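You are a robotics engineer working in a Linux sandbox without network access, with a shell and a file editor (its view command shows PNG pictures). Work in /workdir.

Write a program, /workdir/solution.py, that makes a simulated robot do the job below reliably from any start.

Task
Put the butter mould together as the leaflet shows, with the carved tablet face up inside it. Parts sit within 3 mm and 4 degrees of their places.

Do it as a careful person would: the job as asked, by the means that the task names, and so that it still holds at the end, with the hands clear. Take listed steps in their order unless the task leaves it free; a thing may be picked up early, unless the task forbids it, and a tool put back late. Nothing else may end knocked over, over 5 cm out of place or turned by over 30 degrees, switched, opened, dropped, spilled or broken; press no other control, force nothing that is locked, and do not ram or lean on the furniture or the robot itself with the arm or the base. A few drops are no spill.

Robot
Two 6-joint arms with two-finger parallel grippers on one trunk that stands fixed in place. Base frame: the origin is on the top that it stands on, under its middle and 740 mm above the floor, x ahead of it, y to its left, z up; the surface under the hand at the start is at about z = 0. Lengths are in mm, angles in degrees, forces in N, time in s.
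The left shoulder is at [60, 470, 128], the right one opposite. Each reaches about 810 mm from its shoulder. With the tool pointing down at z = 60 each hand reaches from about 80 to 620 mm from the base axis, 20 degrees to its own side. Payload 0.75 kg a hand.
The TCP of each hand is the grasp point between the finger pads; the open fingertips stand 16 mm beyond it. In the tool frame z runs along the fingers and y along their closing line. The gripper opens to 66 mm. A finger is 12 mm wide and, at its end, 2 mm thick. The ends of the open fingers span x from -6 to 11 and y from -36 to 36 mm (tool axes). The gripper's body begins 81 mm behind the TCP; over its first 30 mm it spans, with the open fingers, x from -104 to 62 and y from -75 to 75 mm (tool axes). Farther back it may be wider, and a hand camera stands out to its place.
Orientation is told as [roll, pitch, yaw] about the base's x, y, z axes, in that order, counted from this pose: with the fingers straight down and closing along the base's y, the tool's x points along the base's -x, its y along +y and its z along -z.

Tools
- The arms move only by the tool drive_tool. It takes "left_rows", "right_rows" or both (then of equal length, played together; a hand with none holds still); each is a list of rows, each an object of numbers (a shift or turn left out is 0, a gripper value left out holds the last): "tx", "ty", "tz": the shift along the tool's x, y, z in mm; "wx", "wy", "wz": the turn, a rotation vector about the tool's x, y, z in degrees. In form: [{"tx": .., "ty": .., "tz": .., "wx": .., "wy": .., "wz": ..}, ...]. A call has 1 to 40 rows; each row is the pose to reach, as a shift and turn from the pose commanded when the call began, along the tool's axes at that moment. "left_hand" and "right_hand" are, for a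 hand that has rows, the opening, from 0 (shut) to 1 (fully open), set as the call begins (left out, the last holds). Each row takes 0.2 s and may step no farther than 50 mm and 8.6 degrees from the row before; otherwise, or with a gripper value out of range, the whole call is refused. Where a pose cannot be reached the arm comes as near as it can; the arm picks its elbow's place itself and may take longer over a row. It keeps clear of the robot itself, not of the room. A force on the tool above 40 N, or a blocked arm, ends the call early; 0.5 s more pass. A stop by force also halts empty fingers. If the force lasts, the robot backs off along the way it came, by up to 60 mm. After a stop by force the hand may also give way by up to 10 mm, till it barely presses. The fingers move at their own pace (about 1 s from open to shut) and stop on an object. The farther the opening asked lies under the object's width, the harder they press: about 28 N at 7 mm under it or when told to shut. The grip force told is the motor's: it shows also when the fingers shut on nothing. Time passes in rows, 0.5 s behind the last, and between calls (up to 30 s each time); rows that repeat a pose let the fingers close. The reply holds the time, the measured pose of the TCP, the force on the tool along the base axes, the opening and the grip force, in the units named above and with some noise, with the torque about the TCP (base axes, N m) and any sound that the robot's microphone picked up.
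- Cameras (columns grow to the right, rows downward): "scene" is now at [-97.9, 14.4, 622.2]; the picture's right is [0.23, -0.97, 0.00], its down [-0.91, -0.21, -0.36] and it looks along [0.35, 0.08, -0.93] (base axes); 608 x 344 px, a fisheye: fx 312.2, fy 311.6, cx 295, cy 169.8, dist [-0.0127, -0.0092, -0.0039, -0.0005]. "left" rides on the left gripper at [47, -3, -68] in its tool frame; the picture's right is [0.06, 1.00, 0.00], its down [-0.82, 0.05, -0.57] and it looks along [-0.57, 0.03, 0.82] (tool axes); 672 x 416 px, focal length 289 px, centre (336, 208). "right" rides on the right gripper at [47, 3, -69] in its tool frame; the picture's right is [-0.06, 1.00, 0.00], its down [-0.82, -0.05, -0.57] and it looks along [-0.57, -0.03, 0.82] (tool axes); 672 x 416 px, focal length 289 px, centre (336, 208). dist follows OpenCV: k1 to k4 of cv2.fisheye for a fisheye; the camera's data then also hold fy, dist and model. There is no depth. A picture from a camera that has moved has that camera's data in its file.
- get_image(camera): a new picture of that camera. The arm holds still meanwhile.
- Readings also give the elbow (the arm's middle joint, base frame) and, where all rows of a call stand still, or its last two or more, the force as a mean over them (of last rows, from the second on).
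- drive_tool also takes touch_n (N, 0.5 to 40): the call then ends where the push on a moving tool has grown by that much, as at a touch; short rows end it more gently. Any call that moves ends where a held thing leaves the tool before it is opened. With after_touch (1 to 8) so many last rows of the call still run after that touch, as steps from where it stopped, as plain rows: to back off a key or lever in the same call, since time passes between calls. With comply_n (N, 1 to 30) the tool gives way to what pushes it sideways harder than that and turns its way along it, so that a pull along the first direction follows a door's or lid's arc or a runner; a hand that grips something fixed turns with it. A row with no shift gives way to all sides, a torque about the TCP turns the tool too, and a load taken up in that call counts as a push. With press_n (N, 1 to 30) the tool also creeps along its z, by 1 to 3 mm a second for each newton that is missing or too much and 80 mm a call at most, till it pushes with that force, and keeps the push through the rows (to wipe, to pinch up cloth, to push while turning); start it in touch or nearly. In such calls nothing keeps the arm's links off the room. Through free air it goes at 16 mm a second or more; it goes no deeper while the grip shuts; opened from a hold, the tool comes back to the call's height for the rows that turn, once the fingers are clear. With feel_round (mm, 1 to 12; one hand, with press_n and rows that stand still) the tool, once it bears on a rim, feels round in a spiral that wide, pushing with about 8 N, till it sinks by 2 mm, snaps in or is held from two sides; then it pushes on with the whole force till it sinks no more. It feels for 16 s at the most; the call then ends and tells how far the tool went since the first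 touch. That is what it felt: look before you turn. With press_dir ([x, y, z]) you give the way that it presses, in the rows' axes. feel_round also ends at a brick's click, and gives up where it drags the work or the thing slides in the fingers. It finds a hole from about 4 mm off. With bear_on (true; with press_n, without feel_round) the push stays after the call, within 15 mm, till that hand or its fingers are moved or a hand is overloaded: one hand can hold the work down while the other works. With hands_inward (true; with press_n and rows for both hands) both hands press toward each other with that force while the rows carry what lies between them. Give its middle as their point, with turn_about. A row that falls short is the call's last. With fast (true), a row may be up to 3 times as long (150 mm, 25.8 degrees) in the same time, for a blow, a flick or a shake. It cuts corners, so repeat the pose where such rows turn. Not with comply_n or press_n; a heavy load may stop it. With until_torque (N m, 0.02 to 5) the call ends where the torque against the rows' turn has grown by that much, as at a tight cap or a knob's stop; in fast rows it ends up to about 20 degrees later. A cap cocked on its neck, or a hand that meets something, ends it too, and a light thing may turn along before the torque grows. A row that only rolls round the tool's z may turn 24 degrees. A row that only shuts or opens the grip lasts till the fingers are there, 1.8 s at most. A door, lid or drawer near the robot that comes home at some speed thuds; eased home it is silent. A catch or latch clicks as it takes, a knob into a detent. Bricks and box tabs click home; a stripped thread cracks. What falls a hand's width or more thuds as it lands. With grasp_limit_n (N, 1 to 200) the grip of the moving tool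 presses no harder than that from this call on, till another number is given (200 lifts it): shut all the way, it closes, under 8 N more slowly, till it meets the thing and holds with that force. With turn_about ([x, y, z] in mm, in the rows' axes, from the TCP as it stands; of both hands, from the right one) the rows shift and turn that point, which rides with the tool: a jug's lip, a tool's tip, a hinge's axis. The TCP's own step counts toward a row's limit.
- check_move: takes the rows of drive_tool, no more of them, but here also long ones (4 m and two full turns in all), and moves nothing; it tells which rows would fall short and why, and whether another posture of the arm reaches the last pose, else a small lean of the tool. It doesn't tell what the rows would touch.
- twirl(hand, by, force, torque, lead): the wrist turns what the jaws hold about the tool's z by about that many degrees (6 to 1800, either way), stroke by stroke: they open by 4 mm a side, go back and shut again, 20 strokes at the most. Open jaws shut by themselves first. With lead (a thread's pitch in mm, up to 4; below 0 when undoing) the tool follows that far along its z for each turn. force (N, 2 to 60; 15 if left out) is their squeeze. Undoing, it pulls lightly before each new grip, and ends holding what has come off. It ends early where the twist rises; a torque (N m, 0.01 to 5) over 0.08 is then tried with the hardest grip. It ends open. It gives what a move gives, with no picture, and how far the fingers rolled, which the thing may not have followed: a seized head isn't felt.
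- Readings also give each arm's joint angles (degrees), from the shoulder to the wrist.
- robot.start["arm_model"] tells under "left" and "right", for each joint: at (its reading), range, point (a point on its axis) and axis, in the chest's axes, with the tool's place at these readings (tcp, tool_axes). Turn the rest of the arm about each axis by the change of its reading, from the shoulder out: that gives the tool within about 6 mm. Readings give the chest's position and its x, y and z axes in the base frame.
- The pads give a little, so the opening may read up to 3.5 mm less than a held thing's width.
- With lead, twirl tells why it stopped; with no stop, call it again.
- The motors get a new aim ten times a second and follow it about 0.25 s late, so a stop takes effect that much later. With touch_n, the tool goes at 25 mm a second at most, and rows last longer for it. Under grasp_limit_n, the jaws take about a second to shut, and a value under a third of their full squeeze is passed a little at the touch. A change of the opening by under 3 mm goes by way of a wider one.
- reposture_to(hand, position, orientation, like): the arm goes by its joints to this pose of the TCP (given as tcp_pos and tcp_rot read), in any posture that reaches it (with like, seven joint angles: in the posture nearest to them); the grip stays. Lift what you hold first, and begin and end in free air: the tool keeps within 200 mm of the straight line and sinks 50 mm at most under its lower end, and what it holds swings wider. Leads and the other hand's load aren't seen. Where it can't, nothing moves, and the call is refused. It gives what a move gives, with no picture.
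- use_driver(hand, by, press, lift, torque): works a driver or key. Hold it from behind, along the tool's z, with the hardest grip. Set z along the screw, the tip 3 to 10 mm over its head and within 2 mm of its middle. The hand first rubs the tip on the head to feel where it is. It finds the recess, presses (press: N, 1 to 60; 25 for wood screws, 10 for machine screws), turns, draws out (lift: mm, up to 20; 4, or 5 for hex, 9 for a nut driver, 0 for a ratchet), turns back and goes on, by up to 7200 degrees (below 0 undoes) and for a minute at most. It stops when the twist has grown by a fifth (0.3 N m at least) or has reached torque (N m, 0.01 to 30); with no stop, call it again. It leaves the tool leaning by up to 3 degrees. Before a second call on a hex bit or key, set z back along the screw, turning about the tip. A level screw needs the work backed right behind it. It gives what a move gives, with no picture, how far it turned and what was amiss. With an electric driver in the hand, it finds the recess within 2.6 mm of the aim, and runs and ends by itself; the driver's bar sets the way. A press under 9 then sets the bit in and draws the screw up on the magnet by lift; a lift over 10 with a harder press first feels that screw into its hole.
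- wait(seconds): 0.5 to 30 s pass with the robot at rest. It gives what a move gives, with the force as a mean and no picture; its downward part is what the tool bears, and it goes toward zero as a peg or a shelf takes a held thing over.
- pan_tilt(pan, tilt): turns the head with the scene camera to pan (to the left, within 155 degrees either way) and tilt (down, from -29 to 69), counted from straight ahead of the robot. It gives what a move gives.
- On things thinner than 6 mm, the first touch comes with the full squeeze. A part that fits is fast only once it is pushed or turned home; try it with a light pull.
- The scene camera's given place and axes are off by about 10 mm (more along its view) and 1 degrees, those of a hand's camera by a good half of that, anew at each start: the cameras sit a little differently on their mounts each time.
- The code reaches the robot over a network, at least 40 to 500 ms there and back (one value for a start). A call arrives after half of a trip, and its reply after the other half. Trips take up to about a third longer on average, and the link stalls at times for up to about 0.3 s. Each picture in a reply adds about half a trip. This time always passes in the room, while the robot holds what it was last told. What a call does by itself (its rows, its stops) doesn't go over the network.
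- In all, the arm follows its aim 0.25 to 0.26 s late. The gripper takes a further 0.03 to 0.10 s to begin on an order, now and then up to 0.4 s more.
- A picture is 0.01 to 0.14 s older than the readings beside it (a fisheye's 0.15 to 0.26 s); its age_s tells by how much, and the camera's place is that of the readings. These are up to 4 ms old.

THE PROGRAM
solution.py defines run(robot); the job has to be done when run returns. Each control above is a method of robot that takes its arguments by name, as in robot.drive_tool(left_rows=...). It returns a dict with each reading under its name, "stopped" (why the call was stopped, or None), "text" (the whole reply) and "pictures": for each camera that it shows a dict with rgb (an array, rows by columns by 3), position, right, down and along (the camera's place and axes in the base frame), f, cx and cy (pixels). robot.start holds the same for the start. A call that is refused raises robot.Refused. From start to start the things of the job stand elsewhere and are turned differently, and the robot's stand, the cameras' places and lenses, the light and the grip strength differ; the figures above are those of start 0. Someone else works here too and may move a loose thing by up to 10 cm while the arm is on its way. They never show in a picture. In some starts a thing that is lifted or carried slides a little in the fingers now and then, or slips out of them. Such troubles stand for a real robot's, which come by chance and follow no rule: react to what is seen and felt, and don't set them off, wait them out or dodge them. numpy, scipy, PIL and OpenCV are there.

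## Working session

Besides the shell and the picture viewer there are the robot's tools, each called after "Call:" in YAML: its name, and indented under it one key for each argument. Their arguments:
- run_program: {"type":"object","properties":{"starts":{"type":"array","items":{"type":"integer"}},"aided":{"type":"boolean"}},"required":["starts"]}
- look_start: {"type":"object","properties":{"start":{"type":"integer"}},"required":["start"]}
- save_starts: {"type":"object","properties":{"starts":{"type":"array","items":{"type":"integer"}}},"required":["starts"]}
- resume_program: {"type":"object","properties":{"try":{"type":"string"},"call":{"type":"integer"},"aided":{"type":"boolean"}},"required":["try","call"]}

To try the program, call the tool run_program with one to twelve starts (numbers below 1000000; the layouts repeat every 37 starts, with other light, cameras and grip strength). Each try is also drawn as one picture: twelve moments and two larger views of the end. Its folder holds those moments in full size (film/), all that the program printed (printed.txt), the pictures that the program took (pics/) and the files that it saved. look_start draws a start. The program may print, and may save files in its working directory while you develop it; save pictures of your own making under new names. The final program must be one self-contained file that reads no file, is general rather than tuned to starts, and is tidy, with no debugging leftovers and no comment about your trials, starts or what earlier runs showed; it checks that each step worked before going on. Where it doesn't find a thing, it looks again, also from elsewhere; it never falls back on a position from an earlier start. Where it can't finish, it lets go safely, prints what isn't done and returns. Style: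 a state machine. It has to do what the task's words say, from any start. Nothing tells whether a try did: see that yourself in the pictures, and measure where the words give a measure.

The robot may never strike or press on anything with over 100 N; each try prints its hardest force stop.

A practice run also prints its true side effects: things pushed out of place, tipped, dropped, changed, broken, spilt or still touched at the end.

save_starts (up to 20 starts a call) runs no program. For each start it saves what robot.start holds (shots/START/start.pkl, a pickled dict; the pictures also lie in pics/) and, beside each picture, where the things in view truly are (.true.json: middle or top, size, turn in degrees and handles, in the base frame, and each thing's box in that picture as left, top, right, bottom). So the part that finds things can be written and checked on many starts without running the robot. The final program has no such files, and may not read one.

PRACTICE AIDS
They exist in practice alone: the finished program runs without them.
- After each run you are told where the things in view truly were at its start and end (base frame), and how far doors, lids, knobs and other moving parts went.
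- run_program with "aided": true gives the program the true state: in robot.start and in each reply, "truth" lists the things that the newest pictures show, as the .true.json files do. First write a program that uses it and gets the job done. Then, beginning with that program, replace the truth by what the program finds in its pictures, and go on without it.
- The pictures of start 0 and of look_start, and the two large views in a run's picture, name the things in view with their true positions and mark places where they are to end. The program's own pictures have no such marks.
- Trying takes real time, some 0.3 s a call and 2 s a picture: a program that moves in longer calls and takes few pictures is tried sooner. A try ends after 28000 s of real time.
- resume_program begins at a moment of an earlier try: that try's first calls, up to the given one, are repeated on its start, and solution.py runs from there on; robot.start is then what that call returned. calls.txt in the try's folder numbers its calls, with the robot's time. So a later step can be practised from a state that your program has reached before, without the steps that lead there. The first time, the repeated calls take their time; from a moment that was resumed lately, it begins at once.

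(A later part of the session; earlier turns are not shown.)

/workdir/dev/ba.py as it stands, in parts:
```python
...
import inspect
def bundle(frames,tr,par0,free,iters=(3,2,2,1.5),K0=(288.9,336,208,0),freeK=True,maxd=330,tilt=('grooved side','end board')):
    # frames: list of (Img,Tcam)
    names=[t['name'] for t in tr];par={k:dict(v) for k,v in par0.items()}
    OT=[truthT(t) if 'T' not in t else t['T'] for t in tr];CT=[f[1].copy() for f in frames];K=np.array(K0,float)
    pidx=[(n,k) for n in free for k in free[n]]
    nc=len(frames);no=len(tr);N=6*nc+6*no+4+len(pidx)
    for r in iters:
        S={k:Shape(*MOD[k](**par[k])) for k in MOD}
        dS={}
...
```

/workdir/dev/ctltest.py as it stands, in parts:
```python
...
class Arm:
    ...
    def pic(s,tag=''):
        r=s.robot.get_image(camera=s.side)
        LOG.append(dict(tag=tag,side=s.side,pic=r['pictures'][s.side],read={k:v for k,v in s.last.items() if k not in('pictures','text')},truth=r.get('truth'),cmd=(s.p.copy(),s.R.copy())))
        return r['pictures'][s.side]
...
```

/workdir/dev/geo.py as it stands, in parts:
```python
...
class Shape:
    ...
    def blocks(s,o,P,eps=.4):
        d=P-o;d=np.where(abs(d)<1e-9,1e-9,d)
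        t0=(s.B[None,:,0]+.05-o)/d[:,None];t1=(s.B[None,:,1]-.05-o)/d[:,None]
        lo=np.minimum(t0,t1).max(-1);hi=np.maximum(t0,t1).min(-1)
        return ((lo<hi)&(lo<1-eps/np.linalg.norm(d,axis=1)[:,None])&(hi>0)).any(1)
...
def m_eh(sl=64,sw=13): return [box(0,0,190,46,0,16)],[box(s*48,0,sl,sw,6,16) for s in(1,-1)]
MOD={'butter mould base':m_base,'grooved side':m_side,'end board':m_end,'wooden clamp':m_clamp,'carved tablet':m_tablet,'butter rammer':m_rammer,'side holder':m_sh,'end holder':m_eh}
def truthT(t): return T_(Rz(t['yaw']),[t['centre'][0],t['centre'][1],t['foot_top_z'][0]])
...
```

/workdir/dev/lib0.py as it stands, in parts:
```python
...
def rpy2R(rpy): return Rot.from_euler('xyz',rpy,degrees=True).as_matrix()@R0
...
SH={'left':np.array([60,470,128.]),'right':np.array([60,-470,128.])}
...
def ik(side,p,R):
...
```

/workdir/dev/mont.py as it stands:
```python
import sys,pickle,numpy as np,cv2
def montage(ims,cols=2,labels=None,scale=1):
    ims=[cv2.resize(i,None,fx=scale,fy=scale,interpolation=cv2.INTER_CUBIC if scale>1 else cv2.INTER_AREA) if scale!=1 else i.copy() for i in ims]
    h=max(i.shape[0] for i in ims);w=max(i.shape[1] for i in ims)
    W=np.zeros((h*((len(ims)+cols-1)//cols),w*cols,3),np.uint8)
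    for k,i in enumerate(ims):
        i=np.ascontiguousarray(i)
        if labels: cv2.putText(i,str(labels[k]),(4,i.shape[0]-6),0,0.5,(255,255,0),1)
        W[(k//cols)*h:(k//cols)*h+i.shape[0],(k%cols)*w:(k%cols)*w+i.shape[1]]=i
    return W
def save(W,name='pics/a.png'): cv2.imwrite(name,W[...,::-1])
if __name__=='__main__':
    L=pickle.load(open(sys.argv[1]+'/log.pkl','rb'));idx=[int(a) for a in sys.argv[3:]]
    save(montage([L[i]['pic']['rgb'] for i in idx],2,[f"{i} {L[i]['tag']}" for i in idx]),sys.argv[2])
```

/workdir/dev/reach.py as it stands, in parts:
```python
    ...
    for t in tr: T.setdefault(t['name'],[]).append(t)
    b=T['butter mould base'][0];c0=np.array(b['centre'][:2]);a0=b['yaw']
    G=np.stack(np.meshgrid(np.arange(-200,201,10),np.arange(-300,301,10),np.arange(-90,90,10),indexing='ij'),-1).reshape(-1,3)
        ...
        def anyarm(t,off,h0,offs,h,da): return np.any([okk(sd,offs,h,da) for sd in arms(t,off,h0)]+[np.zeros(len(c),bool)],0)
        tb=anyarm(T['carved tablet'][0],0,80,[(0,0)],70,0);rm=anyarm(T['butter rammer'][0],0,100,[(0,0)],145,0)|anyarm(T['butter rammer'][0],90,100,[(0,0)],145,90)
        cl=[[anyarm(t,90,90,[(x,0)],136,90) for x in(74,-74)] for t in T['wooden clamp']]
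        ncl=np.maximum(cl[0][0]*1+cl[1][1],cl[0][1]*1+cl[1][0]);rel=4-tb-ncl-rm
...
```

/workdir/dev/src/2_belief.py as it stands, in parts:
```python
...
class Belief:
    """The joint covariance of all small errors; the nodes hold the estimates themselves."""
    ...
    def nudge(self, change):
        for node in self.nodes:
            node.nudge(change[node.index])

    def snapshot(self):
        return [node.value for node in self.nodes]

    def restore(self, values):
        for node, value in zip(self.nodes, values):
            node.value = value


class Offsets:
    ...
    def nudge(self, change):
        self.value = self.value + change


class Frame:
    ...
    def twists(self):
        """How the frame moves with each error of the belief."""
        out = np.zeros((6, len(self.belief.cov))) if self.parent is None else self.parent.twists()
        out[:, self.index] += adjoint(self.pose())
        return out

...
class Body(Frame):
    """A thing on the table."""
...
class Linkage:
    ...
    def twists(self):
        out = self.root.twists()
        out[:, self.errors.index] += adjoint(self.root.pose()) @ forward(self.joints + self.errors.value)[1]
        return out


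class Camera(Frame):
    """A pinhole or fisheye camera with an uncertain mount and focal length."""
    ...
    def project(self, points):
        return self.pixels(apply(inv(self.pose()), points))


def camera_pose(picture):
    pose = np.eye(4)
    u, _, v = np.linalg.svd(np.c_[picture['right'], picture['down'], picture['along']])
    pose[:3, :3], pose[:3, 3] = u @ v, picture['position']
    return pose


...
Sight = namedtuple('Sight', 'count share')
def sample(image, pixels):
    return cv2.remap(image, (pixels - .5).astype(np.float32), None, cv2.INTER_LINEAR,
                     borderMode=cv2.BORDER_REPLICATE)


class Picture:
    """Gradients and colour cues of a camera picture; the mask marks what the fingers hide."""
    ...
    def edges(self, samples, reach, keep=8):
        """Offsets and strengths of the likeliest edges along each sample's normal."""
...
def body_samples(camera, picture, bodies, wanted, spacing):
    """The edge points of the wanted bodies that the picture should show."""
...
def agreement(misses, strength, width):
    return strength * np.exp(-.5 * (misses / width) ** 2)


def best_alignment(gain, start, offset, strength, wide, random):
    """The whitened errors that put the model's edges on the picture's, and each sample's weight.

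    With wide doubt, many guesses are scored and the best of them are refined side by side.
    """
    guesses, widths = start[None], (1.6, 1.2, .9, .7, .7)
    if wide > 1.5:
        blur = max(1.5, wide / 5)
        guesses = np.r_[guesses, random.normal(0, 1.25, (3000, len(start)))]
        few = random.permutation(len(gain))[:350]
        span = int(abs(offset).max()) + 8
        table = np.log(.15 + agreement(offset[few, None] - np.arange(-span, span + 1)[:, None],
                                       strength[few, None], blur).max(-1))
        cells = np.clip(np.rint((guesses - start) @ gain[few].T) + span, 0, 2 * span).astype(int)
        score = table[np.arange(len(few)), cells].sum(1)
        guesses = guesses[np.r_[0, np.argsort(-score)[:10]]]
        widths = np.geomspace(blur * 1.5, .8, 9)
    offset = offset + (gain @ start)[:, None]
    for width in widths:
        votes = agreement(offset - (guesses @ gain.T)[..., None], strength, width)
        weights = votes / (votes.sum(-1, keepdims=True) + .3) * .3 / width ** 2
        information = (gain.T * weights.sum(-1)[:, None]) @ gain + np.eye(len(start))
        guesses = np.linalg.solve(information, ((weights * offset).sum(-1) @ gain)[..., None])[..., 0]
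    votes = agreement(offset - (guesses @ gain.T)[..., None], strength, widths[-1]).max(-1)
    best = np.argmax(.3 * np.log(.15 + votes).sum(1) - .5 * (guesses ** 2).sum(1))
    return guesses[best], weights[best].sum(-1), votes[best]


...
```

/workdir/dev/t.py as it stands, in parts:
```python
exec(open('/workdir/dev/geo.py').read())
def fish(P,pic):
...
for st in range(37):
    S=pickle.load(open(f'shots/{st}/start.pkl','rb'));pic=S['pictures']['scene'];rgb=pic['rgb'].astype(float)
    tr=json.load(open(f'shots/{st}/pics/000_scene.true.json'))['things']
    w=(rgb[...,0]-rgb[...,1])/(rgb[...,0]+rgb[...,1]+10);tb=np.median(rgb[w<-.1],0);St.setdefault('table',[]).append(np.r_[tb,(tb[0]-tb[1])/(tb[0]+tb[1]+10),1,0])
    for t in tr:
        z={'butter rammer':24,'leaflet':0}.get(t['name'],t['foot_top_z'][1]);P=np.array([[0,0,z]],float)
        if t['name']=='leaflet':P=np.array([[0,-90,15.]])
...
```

View /workdir/pics/a.png

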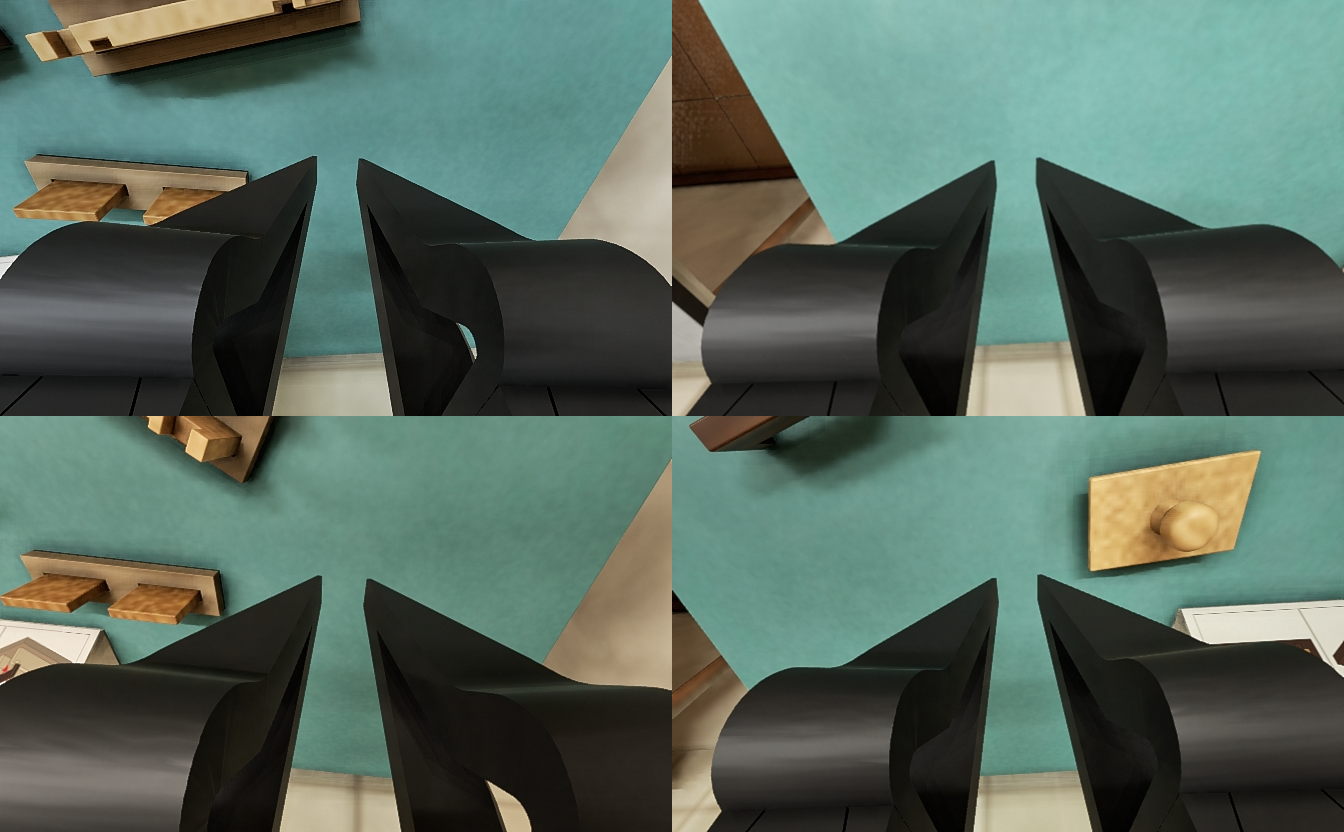

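```bash
cd /workdir/dev/src; python3 - <<'E'
s=open('2_belief.py').read()
s=s[:s.index('def best_alignment')]
s+='''def likely_starts(gain, start, offset, strength, doubt, blur, random):
    """Guesses at the whitened errors, spread over the directions that move the edges most."""
    few = random.permutation(len(gain))[:350]
    gain, offset = gain[few], offset[few] - (gain[few] @ start)[:, None]
    span = int(abs(offset).max()) + 8
    table = np.log(.15 + agreement(offset[:, None] - np.arange(-span, span + 1)[:, None], strength[few, None], blur).max(-1))
    axes = np.linalg.svd(gain, full_matrices=False)[2][:7]
    seeds = np.zeros((1, len(start)))
    for spread, keep in ((1.25, 40), (.3, 20), (.15, 10)):
        guesses = np.repeat(seeds, 2400 // len(seeds), 0)
        guesses = guesses + random.normal(0, spread * doubt, (len(guesses), len(axes))) @ axes
        cells = np.clip(np.rint(guesses @ gain.T) + span, 0, 2 * span).astype(int)
        score = table[np.arange(len(few)), cells].sum(1) - ((guesses + start) ** 2).sum(1)
        order, seeds = np.argsort(-score)[:400], []
        while len(order) and len(seeds) < keep:
            seeds.append(guesses[order[0]])
            order = order[np.std((guesses[order] - seeds[-1]) @ gain[:60].T, axis=1) > blur * .6]
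        seeds = np.array(seeds)
    return np.r_[start[None], start + seeds]


def best_alignment(gain, guesses, offset, strength, widths):
    """Refine the guesses side by side; gives the best one with each sample's weight and vote."""
    for width in widths:
        votes = agreement(offset - (guesses @ gain.T)[..., None], strength, width)
        weights = votes / (votes.sum(-1, keepdims=True) + .3) * .4 / width ** 2
        information = (gain.T * weights.sum(-1)[:, None]) @ gain + np.eye(gain.shape[1])
        guesses = np.linalg.solve(information, ((weights * offset).sum(-1) @ gain)[..., None])[..., 0]
    votes = agreement(offset - (guesses @ gain.T)[..., None], strength, widths[-1]).max(-1)
    best = np.argmax(.3 * np.log(.15 + votes).sum(1) - .5 * (guesses ** 2).sum(1))
    return guesses[best], weights[best].sum(-1), votes[best]


def fit(camera, picture, frames, collect):
    """Move the estimates until the frames' edges, as collected, lie on the picture's.

    Returns how well each frame was seen, and the covariance that follows from the picture.
    """
    belief, random = camera.belief, np.random.default_rng(0)
    change, solution = np.zeros(len(belief.cov)), np.zeros(6 * len(frames) + 1)
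    model_error = np.diag(np.square([.12, .12, .12, .08, .08, .08] * len(frames) + [.01]))
    for turn in range(7):
        samples = collect()
        if len(samples.owner) < 12:
            return {frame: Sight(0, 0.) for frame in frames}, belief.cov
        links, slopes = np.zeros((len(solution), len(change))), np.zeros((len(samples.owner), len(solution)))
        links[-1, camera.zoom.index], slopes[:, -1] = 1, samples.slope[:, 6]
        for i, frame in enumerate(frames):
            own, pose = samples.owner == i, frame.pose()
            links[6 * i:6 * i + 6] = adjoint(inv(pose)) @ (frame.twists() - camera.twists())
            slopes[own, 6 * i:6 * i + 6] = samples.slope[own, :6] @ adjoint(pose)
        root = np.linalg.cholesky(links @ belief.cov @ links.T + model_error)
        gain, doubt = slopes @ root, .3 ** turn
        wide = np.percentile(norm(gain, axis=1), 80) * doubt
        offset, strength = picture.edges(samples, np.clip(3.2 * wide + 1, 3, 90))
        offset = offset + (slopes @ links @ change)[:, None]
        guesses, blur = solution[None], max(1.3, wide / 5)
        if wide > 1.5:
            guesses = likely_starts(gain, solution, offset, strength, doubt, blur, random)
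        solution, weights, votes = best_alignment(gain, guesses, offset, strength, np.geomspace(blur * 1.3, .7, 8))
        carry = belief.cov @ links.T @ inv(root).T
        step = carry @ solution - change
        belief.nudge(step)
        change += step
        if wide < 1.5 and np.percentile(abs(slopes @ links @ step), 90) < .5:
            break
    learnt = np.eye(len(solution)) - inv((gain.T * weights) @ gain + np.eye(len(solution)))
    counts = np.bincount(samples.owner, minlength=len(frames))
    found = np.bincount(samples.owner, votes > .12, minlength=len(frames))
    return dict(zip(frames, map(Sight, counts, found / np.maximum(counts, 1)))), belief.cov - carry @ learnt @ carry.T


SEEN = .4


def observe(camera, picture, bodies, needed=(), spacing=3.5):
    """Fit the bodies to a picture and learn from it, unless a needed body isn't where it should be.

    Returns how well each body was seen.
    """
    belief, sights = camera.belief, {}
    before = belief.snapshot()
    counts = np.bincount(body_samples(camera, picture, bodies, bodies, spacing).owner, minlength=len(bodies))
    wanted = [body for body, count in zip(bodies, counts) if count >= 12 or body in needed]
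    while wanted:
        latest, cov = fit(camera, picture, wanted, lambda: body_samples(camera, picture, bodies, wanted, spacing))
        sights.update(latest)
        astray = [body for body in wanted if latest[body].share < (SEEN if body in needed else .25)]
        if not astray:
            belief.cov = cov
            break
        belief.restore(before)
        if any(body in needed for body in astray):
            break
        wanted = [body for body in wanted if body not in astray]
    return {body: sights.get(body, Sight(0, 0.)) for body in bodies}
'''
open('2_belief.py','w').write(s)
E
cat > 3_survey.py <<'E'


# ---------------------------------------------------------------- finding things with the head camera

GRID = 3.
GRID_X, GRID_Y = np.arange(-140, 780, GRID), np.arange(-750, 750, GRID)
LEAFLET_SLOPE = 20


def planar(x, y, yaw):
    return motion(x, y, rz=yaw)


class Survey:
    """A head picture laid onto level planes, where the footprints of things are searched."""

    def __init__(self, camera, picture):
        self.camera, self.planes, self.maps = camera, {}, {}
        table = ramp(picture.warmth, -.06, -.12) * ramp(picture.light, 25, 45)
        _, labels, stats, _ = cv2.connectedComponentsWithStats((table > .5).astype(np.uint8))
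        large = np.isin(labels, 1 + np.flatnonzero(stats[1:, cv2.CC_STAT_AREA] > 1500))
        level = np.median(picture.rgb[large][:, 1])
        tone = picture.rgb[..., 1] / level
        blue = (picture.rgb[..., 1] - picture.rgb[..., 2]) / (picture.rgb[..., 1] + picture.rgb[..., 2] + 10)
        wood = np.maximum(ramp(picture.warmth, -.03, .07) * ramp(blue, .04, .11), ramp(picture.warmth, .08, .14))
        self.cues = {'wood': wood, 'table': table, 'dark': wood * (1 - .6 * ramp(tone, .5, .8)),
                     'light': wood * (.4 + .6 * ramp(tone, .3, .55)),
                     'paper': ramp(tone, .7, 1.) * ramp(abs(picture.warmth - .02), .12, .07) * ramp(blue, .16, .11)}
        self.free = cv2.fillConvexPoly(np.zeros_like(wood), cv2.convexHull(cv2.findNonZero(large.astype(np.uint8))), 1.)

    def plane(self, image, height):
        if height not in self.planes:
            x, y = np.meshgrid(GRID_X, GRID_Y, indexing='ij')
            self.planes[height] = (self.camera.project(np.stack([x, y, np.full_like(x, height)], -1)) - .5).astype(np.float32)
        return cv2.remap(image.astype(np.float32), self.planes[height], None, cv2.INTER_LINEAR)

    def layer(self, cue, height):
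        if (cue, height) not in self.maps:
            self.maps[cue, height] = self.plane(self.cues[cue] * self.free, height)
        return self.maps[cue, height]

    def strike_out(self, pose, boxes):
        """Leave what these boxes cover out of later searches."""
        for box in boxes:
            corners = self.camera.project(apply(pose, list(itertools.product(*np.transpose(box)))))
            cv2.fillConvexPoly(self.free, cv2.convexHull(np.rint(corners - .5).astype(np.int32)), 0.)
        self.maps.clear()

    @staticmethod
    def best_place(terms, where, yaws):
        """The place and turn with the highest score; a term is a map, points on it and a weight."""
        def scores(places):
            cos, sin = np.cos(np.radians(places[:, 2:])), np.sin(np.radians(places[:, 2:]))
            total = 0
            for image, points, weight in terms:
                x = (places[:, :1] + cos * points[:, 0] - sin * points[:, 1] - GRID_X[0]) / GRID
                y = (places[:, 1:2] + sin * points[:, 0] + cos * points[:, 1] - GRID_Y[0]) / GRID
                total = total + weight * sample(image, np.stack([y, x], -1) + .5).mean(1)
            return total

        cells = np.argwhere(where[::2, ::2]) * 2 * GRID + [GRID_X[0], GRID_Y[0]]
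        if not len(cells):
            return 0., np.zeros(3)
        cells = cells[::1 + len(cells) // 8000]
        places = [np.c_[cells, np.full(len(cells), yaw)] for yaw in yaws]
        order = np.argsort(-np.concatenate([scores(batch) for batch in places]))
        places = np.concatenate(places)[order[:40]]
        for step in (3, 1.5, .75):
            places = (places[:, None] + step * np.array(list(itertools.product((-1, 0, 1), repeat=3)))).reshape(-1, 3)
            score = scores(places)
            order = np.argsort(-score)
            places = places[order[:20]]
        return score[order[0]], places[0]

    def find(self, boxes, dark):
        """The score and pose of the likeliest wooden thing made of these boxes."""
        terms = []
        for low, high in boxes:
            x, y = (np.linspace(a + 2, b - 2, int(np.clip((b - a) / 10, 2, 9))) for a, b in zip(low[:2], high[:2]))
            image = np.minimum(self.layer('wood', low[2]), self.layer('dark' if dark else 'light', high[2]))
            terms.append((image, np.array(list(itertools.product(x, y))), 1 / len(boxes)))
        low, high = boxes[:, 0].min(0) - [5, 5, 0], boxes[:, 1].max(0) + [5, 5, 0]
        ring = [(x, y) for x in np.linspace(low[0], high[0], 10) for y in (low[1], high[1])]
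        ring += [(x, y) for y in np.linspace(low[1], high[1], 7)[1:-1] for x in (low[0], high[0])]
        terms.append((np.minimum(self.layer('wood', low[2]), self.layer('wood', high[2])), np.array(ring), -1))
        score, place = self.best_place(terms, terms[0][0] > .3, range(0, 180, 10))
        return score, planar(*place)

    def find_leaflet(self):
        """The score and pose of the leaflet's near bottom edge; its x points away from the robot."""
        paper, table = self.plane(self.cues['paper'], 0), self.plane(self.cues['table'], 0)
        along = np.linspace(-200, 200, 21)
        terms = [(paper, np.array([(x, y) for x in (5, 12, 40) for y in along]), 1),
                 (paper, np.array([(x, y) for x in (-6, -25) for y in along]), -.5),
                 (table, np.array([(x, y) for x in (-6, -25) for y in along]), .2),
                 (table, np.array([(x, s * y) for x in (5, 20) for y in (222, 240) for s in BOTH]), .4)]
        near_table = cv2.dilate(table, np.ones((7, 7))) > .5
        score, place = self.best_place(terms, (paper > .4) & near_table & (GRID_X > 100)[:, None], range(-45, 46, 3))
        return score / 1.6, planar(*place)


def leaflet_boxes(pose):
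    return placed_boxes(pose @ motion(ry=LEAFLET_SLOPE), [[[0, -212, 0], [170, 212, 283]]])


def outline_boxes(kind):
    """The boxes that a thing shows from afar; a holder shows its boards too."""
    boxes = [SHAPES[kind].blocks[0]]
    if kind == 'clamp':
        boxes = [np.array(block(105, 14, LEG_HEIGHT, 46))]
    if kind in RACKS:
        board, seats = RACKS[kind]
        boxes += [apply(seat, SHAPES[board].bounds) for seat in seats]
    return np.array(boxes)
E
cat > ../dbg.py <<'E'
import sys,pickle,json,time,glob
sys.path.insert(0,'/workdir/dev')
from mont import montage,save
np.set_printoptions(linewidth=200,suppress=True,precision=2)
def draw(camera,picture,bodies,rgb,scale=1,spacing=3.5,text=None):
    im=cv2.resize(rgb,None,fx=scale,fy=scale,interpolation=cv2.INTER_CUBIC) if scale!=1 else rgb.copy()
    if bodies:
        s=body_samples(camera,picture,bodies,bodies,spacing)
        for (u,v),k,o in zip(s.pixel,s.kind,s.owner): cv2.circle(im,(int(round((u*scale-.5)*16)),int(round((v*scale-.5)*16))),7,(255,0,255) if k else [(0,255,255),(0,80,255),(0,255,0)][o%3],-1,cv2.LINE_AA,4)
    e=cv2.resize(picture.mask.astype(np.uint8),None,fx=scale,fy=scale,interpolation=cv2.INTER_NEAREST);im[(e-cv2.erode(e,np.ones((3,3))))>0]=(255,255,0)
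    if text: cv2.putText(im,text,(4,im.shape[0]-22),0,0.45,(255,255,255),1)
    return im
NAMES={'butter mould base':'base','carved tablet':'tablet','grooved side':'side','end board':'end','wooden clamp':'clamp','butter rammer':'rammer','side holder':'side holder','end holder':'end holder','leaflet':'leaflet'}
def truth_pose(t): return motion(t['centre'][0],t['centre'][1],t['foot_top_z'][0],rz=t['yaw']+(90 if t['name'] in('wooden clamp','leaflet') else 0))
def truth_err(kind,pose,tr):
    c=[truth_pose(t) for t in tr if NAMES[t['name']]==kind]
    if not c: return np.full(4,np.nan)
    if kind=='leaflet':c=[T@motion(x=-96) for T in c]
    T=min(c,key=lambda T:norm(T[:3,3]-pose[:3,3]));return np.r_[pose[:3,3]-T[:3,3],(heading(pose[:,0])-heading(T[:,0])+90)%180-90]
E
cd /workdir; cat > dev/t_survey.py <<'E'
for f in('1_geometry','2_belief','3_survey'):exec(open(f'/workdir/dev/src/{f}.py').read())
exec(open('/workdir/dev/dbg.py').read())
cv2.setNumThreads(1)
ims=[]
for st in map(int,sys.argv[1:]):
    S=pickle.load(open(f'shots/{st}/start.pkl','rb'));pic=S['pictures']['scene'];tr=json.load(open(f'shots/{st}/pics/000_scene.true.json'))['things']
    t0=time.time();B=Belief();cam=Camera(B,None,camera_pose(pic),(6,6,10,.7,.7,.7),pic);P=Picture(pic['rgb']);V=Survey(cam,P);bodies=[];o=''
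    sc,L=V.find_leaflet();V.strike_out(L@motion(ry=20),[[[0,-212,0],[10,212,283]]]);o+=f'leaf {sc:.2f} {truth_err("leaflet",L,tr).round()}'
    scs=[]
    for kind in('base','side holder','end holder','rammer','tablet','clamp','clamp'):
        bx=outline_boxes(kind);sc,T=V.find(bx,SHAPES[kind].dark);V.strike_out(T,bx);b=Body(B,kind,None,T,(2,2,.2,.1,.1,2));bodies.append(b);scs.append(sc)
        if kind in RACKS: bodies+=[Body(B,RACKS[kind][0],b,s,(1,1,.2,1,.1,.5)) for s in RACKS[kind][1]]
    t1=time.time();si=observe(cam,P,bodies,spacing=2);t2=time.time()
    top=[b for b in bodies if b.parent is None]
    print(st,f'{t1-t0:.1f} {t2-t1:.1f}',o,np.array(scs),np.array([si[b].share for b in top]),np.array([norm(truth_err(b.kind,b.pose(),tr)[:2]) for b in top]).round(),np.array([truth_err(b.kind,b.pose(),tr)[3] for b in top]).round())
    ims.append(draw(cam,P,bodies,pic['rgb'],2,2))
save(montage(ims[:2],1))
E
OMP_NUM_THREADS=1 python3 dev/t_survey.py $(seq 0 36)
```

```text
0 2.9 1.4 leaf 0.86 [-15.   2.   0.   0.] [0.78 0.86 0.84 0.79 0.27 0.44 0.4 ] [0.99 0.55 0.58 0.98 0.48 0.91 0.21] [  8.  18.  39.   5. 489.   8. 573.] [  1.   0.   1.  -0. -71.   1.   5.]
1 1.9 0.8 leaf 0.97 [ -2. -19.   0.   0.] [0.85 0.89 0.86 0.9  0.84 0.54 0.54] [0.97 0.83 0.92 0.99 0.79 0.94 0.9 ] [20. 22. 23. 23. 23. 21. 20.] [-1. -1. -0.  1.  1. -0. -0.]
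2 2.8 1.0 leaf 0.78 [ 1. -6.  0.  1.] [0.82 0.84 0.78 0.82 0.67 0.51 0.49] [1.   0.75 0.94 0.89 0.99 0.87 0.92] [19. 24. 21. 18. 21. 23. 24.] [2. 1. 2. 2. 1. 1. 2.]
3 1.6 0.9 leaf 0.77 [-10.  11.   0.   0.] [0.8  0.91 0.88 0.87 0.87 0.54 0.45] [0.98 0.78 0.96 0.97 1.   0.78 0.84] [ 5. 14. 17.  8. 11.  6.  7.] [1. 1. 0. 2. 1. 0. 1.]
4 1.4 0.5 leaf 0.89 [23. 16.  0. -1.] [0.91 0.91 0.77 0.91 0.91 0.51 0.5 ] [0.98 0.71 0.94 1.   1.   0.76 0.92] [19. 17. 19. 17. 18. 18. 19.] [-0. -0.  0.  1.  0.  1. -0.]
5 1.3 0.8 leaf 0.95 [-22.  27.   0.   0.] [0.78 0.9  0.84 0.78 0.7  0.51 0.37] [0.98 0.76 0.9  0.96 0.76 0.91 0.79] [25. 27. 31. 31. 32. 29. 35.] [ 1.  1. -0.  2.  0.  1.  1.]
6 1.4 0.5 leaf 0.92 [ 32. -10.   0.   0.] [0.87 0.92 0.86 0.89 0.84 0.53 0.43] [0.98 0.78 0.94 0.94 0.88 0.85 0.91] [20. 19. 21. 25. 19. 22. 21.] [-1. -1. -0.  0. -1.  1. -1.]
7 1.4 0.7 leaf 0.96 [13.  3.  0. -1.] [0.79 0.91 0.86 0.79 0.75 0.5  0.48] [0.94 0.83 0.88 0.94 0.88 0.88 0.86] [ 6.  6.  3. 11.  7.  8.  7.] [ 0. -0.  1.  1.  2. -0.  0.]
8 1.5 0.8 leaf 0.92 [11. -9.  0. -0.] [0.85 0.92 0.86 0.8  0.84 0.54 0.54] [0.98 0.74 0.93 0.81 0.97 0.94 0.86] [10.  9.  8. 12.  9.  9. 11.] [-0.  0.  0.  0.  0. -0.  2.]
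9 1.6 0.8 leaf 0.96 [12. 10.  0.  0.] [0.87 0.91 0.88 0.83 0.86 0.64 0.57] [0.99 0.88 0.95 0.97 0.8  0.93 0.79] [13. 11. 12. 12. 11. 13. 15.] [ 0. -0. -1.  1.  0.  0. -0.]
10 1.8 1.0 leaf 0.93 [11. -7.  0. -1.] [0.93 0.93 0.86 0.92 0.9  0.56 0.43] [0.99 0.92 0.95 0.98 0.91 0.93 0.85] [ 6.  5.  8. 10. 12.  7. 10.] [-1. -2. -2. -1. -1. -0. -1.]
11 1.9 1.1 leaf 0.95 [21. -1.  0. -1.] [0.88 0.94 0.88 0.93 0.87 0.52 0.47] [0.94 0.73 0.98 1.   0.72 0.9  0.87] [14. 12. 13. 10. 11. 13. 14.] [-0.  0. -1. -0. -0. -0. -1.]
12 2.0 1.0 leaf 0.96 [16. -8.  0.  0.] [0.81 0.87 0.87 0.92 0.89 0.47 0.43] [0.96 0.88 0.85 0.99 0.82 0.85 0.92] [12. 11.  8. 16. 12. 14. 12.] [1. 0. 1. 1. 1. 1. 0.]
13 1.5 0.5 leaf 0.96 [  8. -15.   0.   0.] [0.83 0.91 0.81 0.89 0.87 0.74 0.59] [0.98 0.79 0.94 0.91 0.81 0.99 0.9 ] [12. 12. 10. 17. 20. 15. 13.] [ 1.  1.  1.  0. -1.  1.  2.]
14 1.3 0.5 leaf 0.86 [24. 15.  0.  0.] [0.93 0.93 0.86 0.87 0.88 0.59 0.56] [0.98 0.8  0.93 0.89 0.99 0.76 0.97] [13. 10. 12. 16. 10. 12. 15.] [-0.  1. -0. -0.  1. -0.  0.]
15 1.5 0.9 leaf 0.96 [-20.  -1.   0.   1.] [0.78 0.89 0.84 0.77 0.76 0.55 0.49] [0.95 0.86 0.94 0.83 0.79 0.92 0.92] [15. 24. 24. 12.  9. 16.  8.] [ 2.  1.  1. -0.  1.  1.  1.]
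16 1.4 0.7 leaf 0.94 [ 19. -10.   0.   1.] [0.9  0.84 0.83 0.74 0.65 0.52 0.49] [0.99 0.76 0.91 0.99 0.99 0.86 0.97] [16. 15. 15. 16. 19. 18. 20.] [-0.  0.  0.  1.  0. -0. -1.]
17 1.7 0.6 leaf 0.96 [14. -4.  0.  0.] [0.78 0.86 0.83 0.82 0.72 0.44 0.42] [0.93 0.74 0.93 0.97 0.72 0.91 0.8 ] [ 8.  9.  7. 10. 10.  8.  7.] [ 0. -1. -0. -0.  1. -0. -1.]
18 1.7 0.5 leaf 0.87 [  5. -32.   0.   0.] [0.95 0.94 0.89 0.89 0.91 0.84 0.54] [0.99 0.84 0.94 0.89 0.79 1.   0.87] [22. 20. 20. 30. 24. 24. 29.] [-0. -1.  0. -0. -0. -1.  1.]
19 1.2 0.7 leaf 0.94 [-27.   1.   0.   0.] [0.77 0.88 0.83 0.73 0.77 0.51 0.42] [0.98 0.8  0.94 0.77 0.9  0.88 0.68] [18. 18. 22. 20. 15. 19. 32.] [-0. -0.  0.  2. -0.  1. -0.]
20 1.3 0.7 leaf 0.97 [13. -3.  0.  0.] [0.86 0.68 0.86 0.91 0.9  0.55 0.51] [0.99 0.87 0.86 0.99 1.   0.95 0.94] [13. 13. 12. 14. 12. 14. 14.] [ 0.  0. -0. -0.  0. -1. -1.]
21 1.4 1.1 leaf 0.92 [27. 18.  0. -0.] [0.89 0.92 0.88 0.88 0.82 0.49 0.48] [0.99 0.92 0.95 1.   0.8  0.96 0.75] [22. 21. 23. 21. 20. 21. 22.] [ 0.  0. -0. -0.  0. -0. -0.]
22 1.4 1.0 leaf 0.93 [-5. -4.  0. -1.] [0.86 0.85 0.86 0.86 0.81 0.56 0.44] [0.99 0.79 0.94 0.99 0.86 0.94 0.89] [ 9.  6. 11. 11. 11. 11. 14.] [-0. -1. -1. -0. -1.  0. -0.]
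23 3.7 1.5 leaf 0.92 [-27. -16.   0.  -1.] [0.79 0.9  0.85 0.84 0.79 0.79 0.76] [0.91 0.76 0.92 0.9  0.77 0.9  0.88] [21. 24. 27. 24. 26. 22. 19.] [-0.  0. -1.  1.  1.  0. -0.]
24 2.0 0.8 leaf 0.93 [ 33. -18.   0.   0.] [0.88 0.93 0.84 0.91 0.93 0.53 0.46] [0.96 0.76 0.92 0.96 0.89 0.79 0.97] [32. 30. 31. 36. 32. 36. 32.] [ 0.  1.  0. -1. -0.  1.  0.]
25 1.2 0.9 leaf 0.76 [ 6. -1.  0. -1.] [0.8  0.66 0.64 0.77 0.75 0.46 0.4 ] [0.99 0.81 0.86 0.92 0.93 0.85 0.87] [ 5.  3.  6.  7.  6.  8. 11.] [ 0.  0. -0.  1. -1.  1.  0.]
26 1.6 0.8 leaf 0.94 [ -0. -11.   0.   1.] [0.94 0.72 0.94 0.94 0.92 0.65 0.56] [0.98 0.84 0.87 0.99 0.77 0.84 0.92] [10.  9. 10.  8. 12. 13. 16.] [-0.  0. -0. -0.  0. -0.  1.]
27 2.2 1.1 leaf 0.92 [25.  8.  0. -0.] [0.94 0.84 0.91 0.86 0.93 0.56 0.52] [0.92 0.81 0.95 0.89 0.98 0.83 0.87] [18. 20. 20. 20. 15. 19. 17.] [-1. -1. -1. -1. -0. -1. -1.]
28 1.6 0.7 leaf 0.93 [ 1. -3.  0. -0.] [0.78 0.85 0.8  0.79 0.71 0.46 0.43] [0.94 0.89 0.93 0.98 0.99 0.94 0.84] [4. 5. 5. 5. 6. 5. 7.] [-0. -0. -0.  1.  0.  0. -1.]
29 2.1 1.4 leaf 0.91 [12. 17.  0. -0.] [0.9  0.92 0.9  0.91 0.88 0.55 0.43] [0.93 0.77 0.91 0.99 0.79 0.97 0.93] [ 6.  3.  5. 10.  8.  9.  5.] [ 0.  1. -1.  1.  1.  0.  1.]
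30 2.0 0.7 leaf 0.95 [-3. -1.  0.  0.] [0.89 0.92 0.85 0.91 0.92 0.64 0.54] [0.95 0.76 0.92 0.97 0.95 0.91 0.81] [ 8.  8. 10.  7.  7.  8.  8.] [ 0. -0. -1. -0.  0. -0. -0.]
31 1.3 0.8 leaf 0.91 [22. -6.  0. -2.] [0.85 0.91 0.84 0.82 0.85 0.59 0.46] [0.99 0.87 0.95 0.96 0.86 0.99 0.82] [ 8. 11. 14.  9.  5.  9.  9.] [-0. -1. -1. -2. -0. -0. -2.]
32 1.4 0.8 leaf 0.90 [19.  2.  0.  2.] [0.86 0.93 0.89 0.94 0.92 0.56 0.52] [0.98 0.75 0.96 0.97 0.99 0.87 0.85] [10.  2.  2. 17. 10. 19. 18.] [1. 1. 1. 1. 2. 2. 1.]
33 3.0 1.3 leaf 0.98 [-17.  15.   0.   0.] [0.79 0.89 0.85 0.77 0.58 0.64 0.49] [0.9  0.9  0.93 0.91 0.85 0.9  0.69] [16. 15. 18. 26. 17. 24. 27.] [ 1.  0.  0. -0.  0.  0. -0.]
34 2.6 1.4 leaf 0.93 [-9. 17.  0.  1.] [0.87 0.94 0.88 0.93 0.9  0.53 0.5 ] [0.98 0.78 0.93 0.98 0.98 0.86 0.91] [17. 24. 25. 13. 11. 15.  9.] [2. 1. 0. 1. 2. 2. 1.]
35 1.2 0.5 leaf 0.90 [-21.   3.   0.  -1.] [0.78 0.68 0.82 0.73 0.73 0.47 0.42] [0.98 0.76 0.9  0.93 0.86 0.87 0.87] [24. 30. 32. 24. 20. 20. 23.] [1. 1. 0. 1. 1. 0. 2.]
36 2.0 0.8 leaf 0.96 [8. 6. 0. 1.] [0.9  0.93 0.9  0.82 0.63 0.62 0.57] [0.95 0.87 0.94 0.98 0.73 0.9  0.88] [ 4. 10. 11.  8. 11.  4. 12.] [1. 1. 1. 1. 2. 1. 1.]
```

View /workdir/pics/a.png

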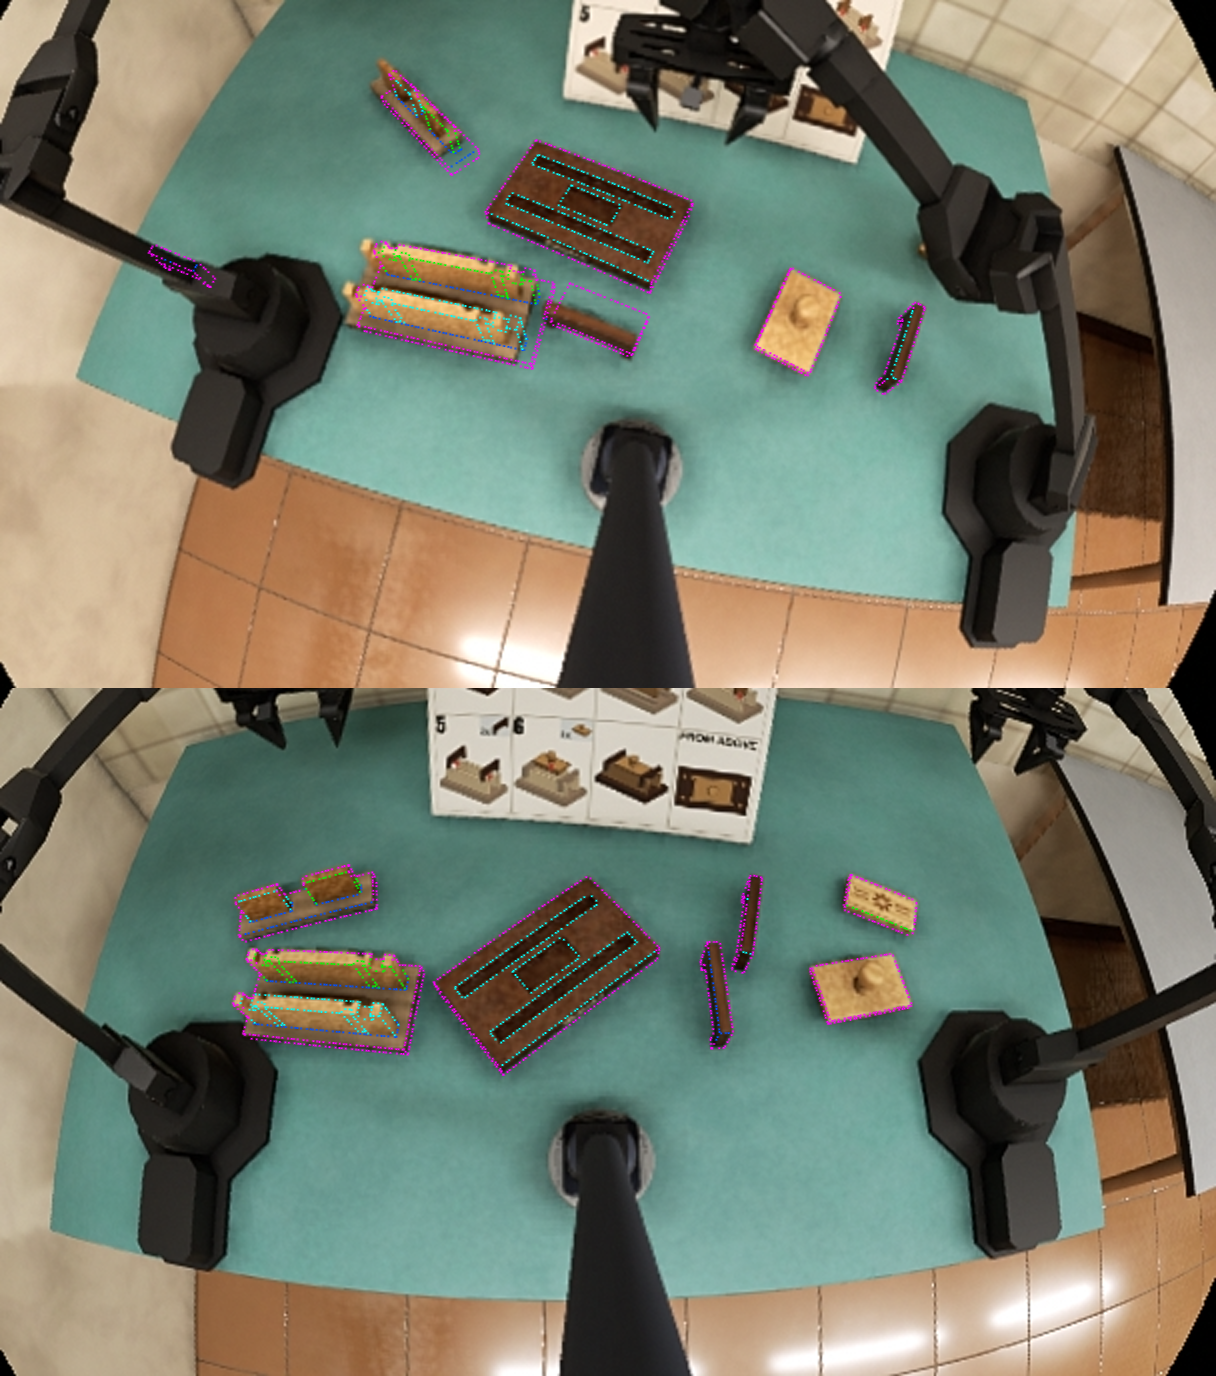

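```bash
cd /workdir; cat > dev/t.py <<'E'
exec(open('/workdir/dev/lib0.py').read())
L=pickle.load(open('runs/005_start1/log.pkl','rb'));prev={}
for l in L:
    sd=l['side'];r=l['read'];q=ik(sd,r[sd+'_tcp_pos'],rpy2R(r[sd+'_tcp_rot']))[0];qc=ik(sd,*l['cmd'])[0]
    w=np.array(r[sd+'_tcp_pos'])-SH[sd]
    if sd in prev: print(sd[0],int(np.hypot(*w[:2])),np.delete(q,2).round(),np.delete(qc-prev[sd],2).round(),np.delete(qc-q,2))
    prev[sd]=qc
E
python3 dev/t.py
```

```text
l 428 [70. 16. 86. -1. 80. 20.] [ 3. -2.  3. -0. -1. 93.] [-0.18 -1.43  0.27  0.78 -0.27 -0.31]
l 446 [ 72.  18.  80.  -1.  81. 111.] [ 1.  4. -6.  0.  2. 91.] [-0.07  0.38 -0.46  0.71  0.24 -0.07]
l 453 [ 70.  20.  78.  -0.  82. 175.] [  -3.    2.   -3.    0.    1. -273.] [  -0.74    0.72   -1.05    0.41    0.26 -337.09]
l 440 [ 70.  19.  89.  -1.  72. -94.] [  1.  -1.  11.  -0. -11.  91.] [-0.01  1.23 -0.76  0.68  0.18 23.09]
l 440 [70. 19. 89. -1. 72. -5.] [-0.  0. -0. -0.  0. 90.] [ 0.1   1.14 -0.82  0.58  0.23 23.62]
l 440 [70. 19. 89. -0. 72. 85.] [-0. -0.  0. -0. -0. 90.] [ 0.09  1.   -0.45  0.49 -0.11 23.65]
l 439 [ 70.  19.  89.  -0.  72. 175.] [   0.   -0.    0.   -0.   -0. -270.] [   0.12    1.05   -0.64    0.48    0.03 -336.23]
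l 193 [ 50. -32. 130.   0.  81. -45.] [-19. -50.  41.   0.   9. 117.] [ 0.68  1.01 -0.09 -0.15  0.21  0.8 ]
l 152 [  -5.  -43.  139.   26.   89. -102.] [-52. -12.   9.  25.   6. -54.] [ 3.16 -0.18  0.24 -1.26 -1.07  3.48]
l 191 [ 54. -33. 130.   0.  81.  49.] [ 57.  12.  -9. -25.  -7. 149.] [ 1.01  2.33 -0.77 -0.09  0.36  1.44]
l 156 [108. -41. 138. -26.  88. 105.] [ 51.  -9.   8. -25.   7.  53.] [-1.94  1.75 -0.57  1.16 -0.61 -1.55]
l 205 [ 54. -29. 128.   0.  80. 139.] [-52.  12. -10.  25.  -8.  36.] [ 0.72  2.19 -0.68 -0.06 -0.23  1.13]
l 265 [ 72.  -3. 106. -10.  99. 157.] [ 17.  26. -22. -10.  19.  17.] [-0.18  2.2  -0.92  0.4   0.52  0.11]
l 250 [ 65.  -8. 111.  -6.  95. 175.] [-7. -7.  5.  4. -4. 18.] [0. 0. 0. 0. 0. 0.]
l 250 [ 63.  -8. 111.  -5.  95. 175.] [-2.  0.  0.  1. -0.  0.] [0. 0. 0. 0. 0. 0.]
l 278 [  20.  -13.  122.    1.   70. -149.] [ -42.   -4.   11.    5.  -25. -323.] [ 0.81  1.27 -0.24 -1.16 -0.13  0.8 ]
l 329 [   9.   11.   95.   10.   97. -160.] [-11.  24. -27.   9.  27. -11.] [ 0.67  0.89 -0.48 -0.94 -0.19  0.78]
l 274 [ 20. -13. 122.   1.  70. -59.] [ 10. -24.  28.  -9. -27. 101.] [ 1.02  0.99 -0.17 -1.29 -0.32  0.86]
l 247 [ -12.  -20.  131.   27.   72. -100.] [-31.  -8.   8.  26.   1. -40.] [ 1.27 -0.27 -0.31 -1.   -0.93  1.18]
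l 272 [ 20. -14. 123.   1.  70.  31.] [ 32.   7.  -8. -26.  -1. 131.] [ 1.17  1.5  -0.34 -1.34 -0.16  1.22]
l 225 [ 47. -34. 140. -23.  62.  68.] [ 27. -21.  18. -24.  -8.  36.] [ 0.76  1.03 -0.25 -1.16  0.11  0.6 ]
l 277 [ 21. -13. 122.   1.  70. 121.] [-26.  22. -18.  24.   8.  54.] [ 0.93  1.32 -0.11 -1.21 -0.4   1.23]
l 313 [ 40.   5. 102. -15.  92. 144.] [ 19.  18. -20. -15.  22.  21.] [ 0.48  1.3  -0.18 -0.76 -0.03  0.06]
r 299 [ 52. -10. 112.   0.  78. 175.] [-0.  0. -0.  0.  0.  0.] [0. 0. 0. 0. 0. 0.]
r 366 [ 71.   5. 107.  -0.  68. 159.] [ 19.  15.  -5.  -0. -10. -16.] [ 0.13 -0.05  0.76  0.25 -0.2  -0.26]
r 419 [ 77.  30.  69.  -7. 104. 164.] [  6.  25. -37.  -6.  36.   6.] [ 0.03 -0.25  1.15  0.47 -0.36  0.33]
r 367 [ 71.   5. 106.  -1.  68.  69.] [ -6. -25.  37.   6. -36. -96.] [-0.02 -0.17  1.03  0.57 -0.55 -0.13]
r 349 [ 94.   1. 112. -27.  69. 102.] [ 23.  -4.   6. -27.   1.  33.] [ 0.08  0.05  0.63  0.22 -0.55  0.47]
r 366 [ 71.   5. 107.  -1.  68. -20.] [ -23.    4.   -6.   27.   -1. -123.] [-0.09  0.    0.77  0.53 -0.38 -0.29]
r 315 [ 59. -17. 132.  18.  45. -44.] [-12. -23.  26.  19. -23. -23.] [-0.06 -0.14  0.7   0.7  -0.03 -0.22]
r 218 [ 54. -24. 132.  -0.  71. 135.] [ -5.  -7.  -0. -19.  27. 179.] [-0.17  0.06  0.57  0.3   0.08  0.14]
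r 264 [ 72.  -1. 111. -11.  92. 155.] [ 18.  23. -21. -11.  20.  20.] [ 0.04  0.06  0.69  0.21 -0.19  0.19]
r 211 [ 54. -26. 133.  -0.  72.  45.] [ -18.  -24.   22.   11.  -20. -110.] [-0.01  0.24  0.53  0.3  -0.07 -0.1 ]
r 174 [ 98. -39. 143. -26.  76.  95.] [ 44. -13.  10. -26.   5.  51.] [ 0.3  -0.12  0.3   0.43  0.25  0.52]
r 275 [ 25. -10. 127.   0.  62. 136.] [-74.  29. -16.  26. -14.  41.] [-0.17 -0.06  0.94 -0.23 -0.38  0.34]
r 307 [ 37.   6. 108. -10.  83. 151.] [ 12.  16. -19. -10.  21.  15.] [-0.06 -0.04  0.98 -0.13 -0.41  0.31]
r 275 [ 25. -10. 127.   0.  62.  46.] [ -12.  -15.   19.   10.  -21. -105.] [-0.22  0.15  0.79 -0.14 -0.23 -0.05]
r 247 [ 47. -22. 138. -22.  58.  80.] [ 23. -12.  11. -22.  -4.  33.] [-0.15 -0.02  0.66  0.07  0.06 -0.06]
```

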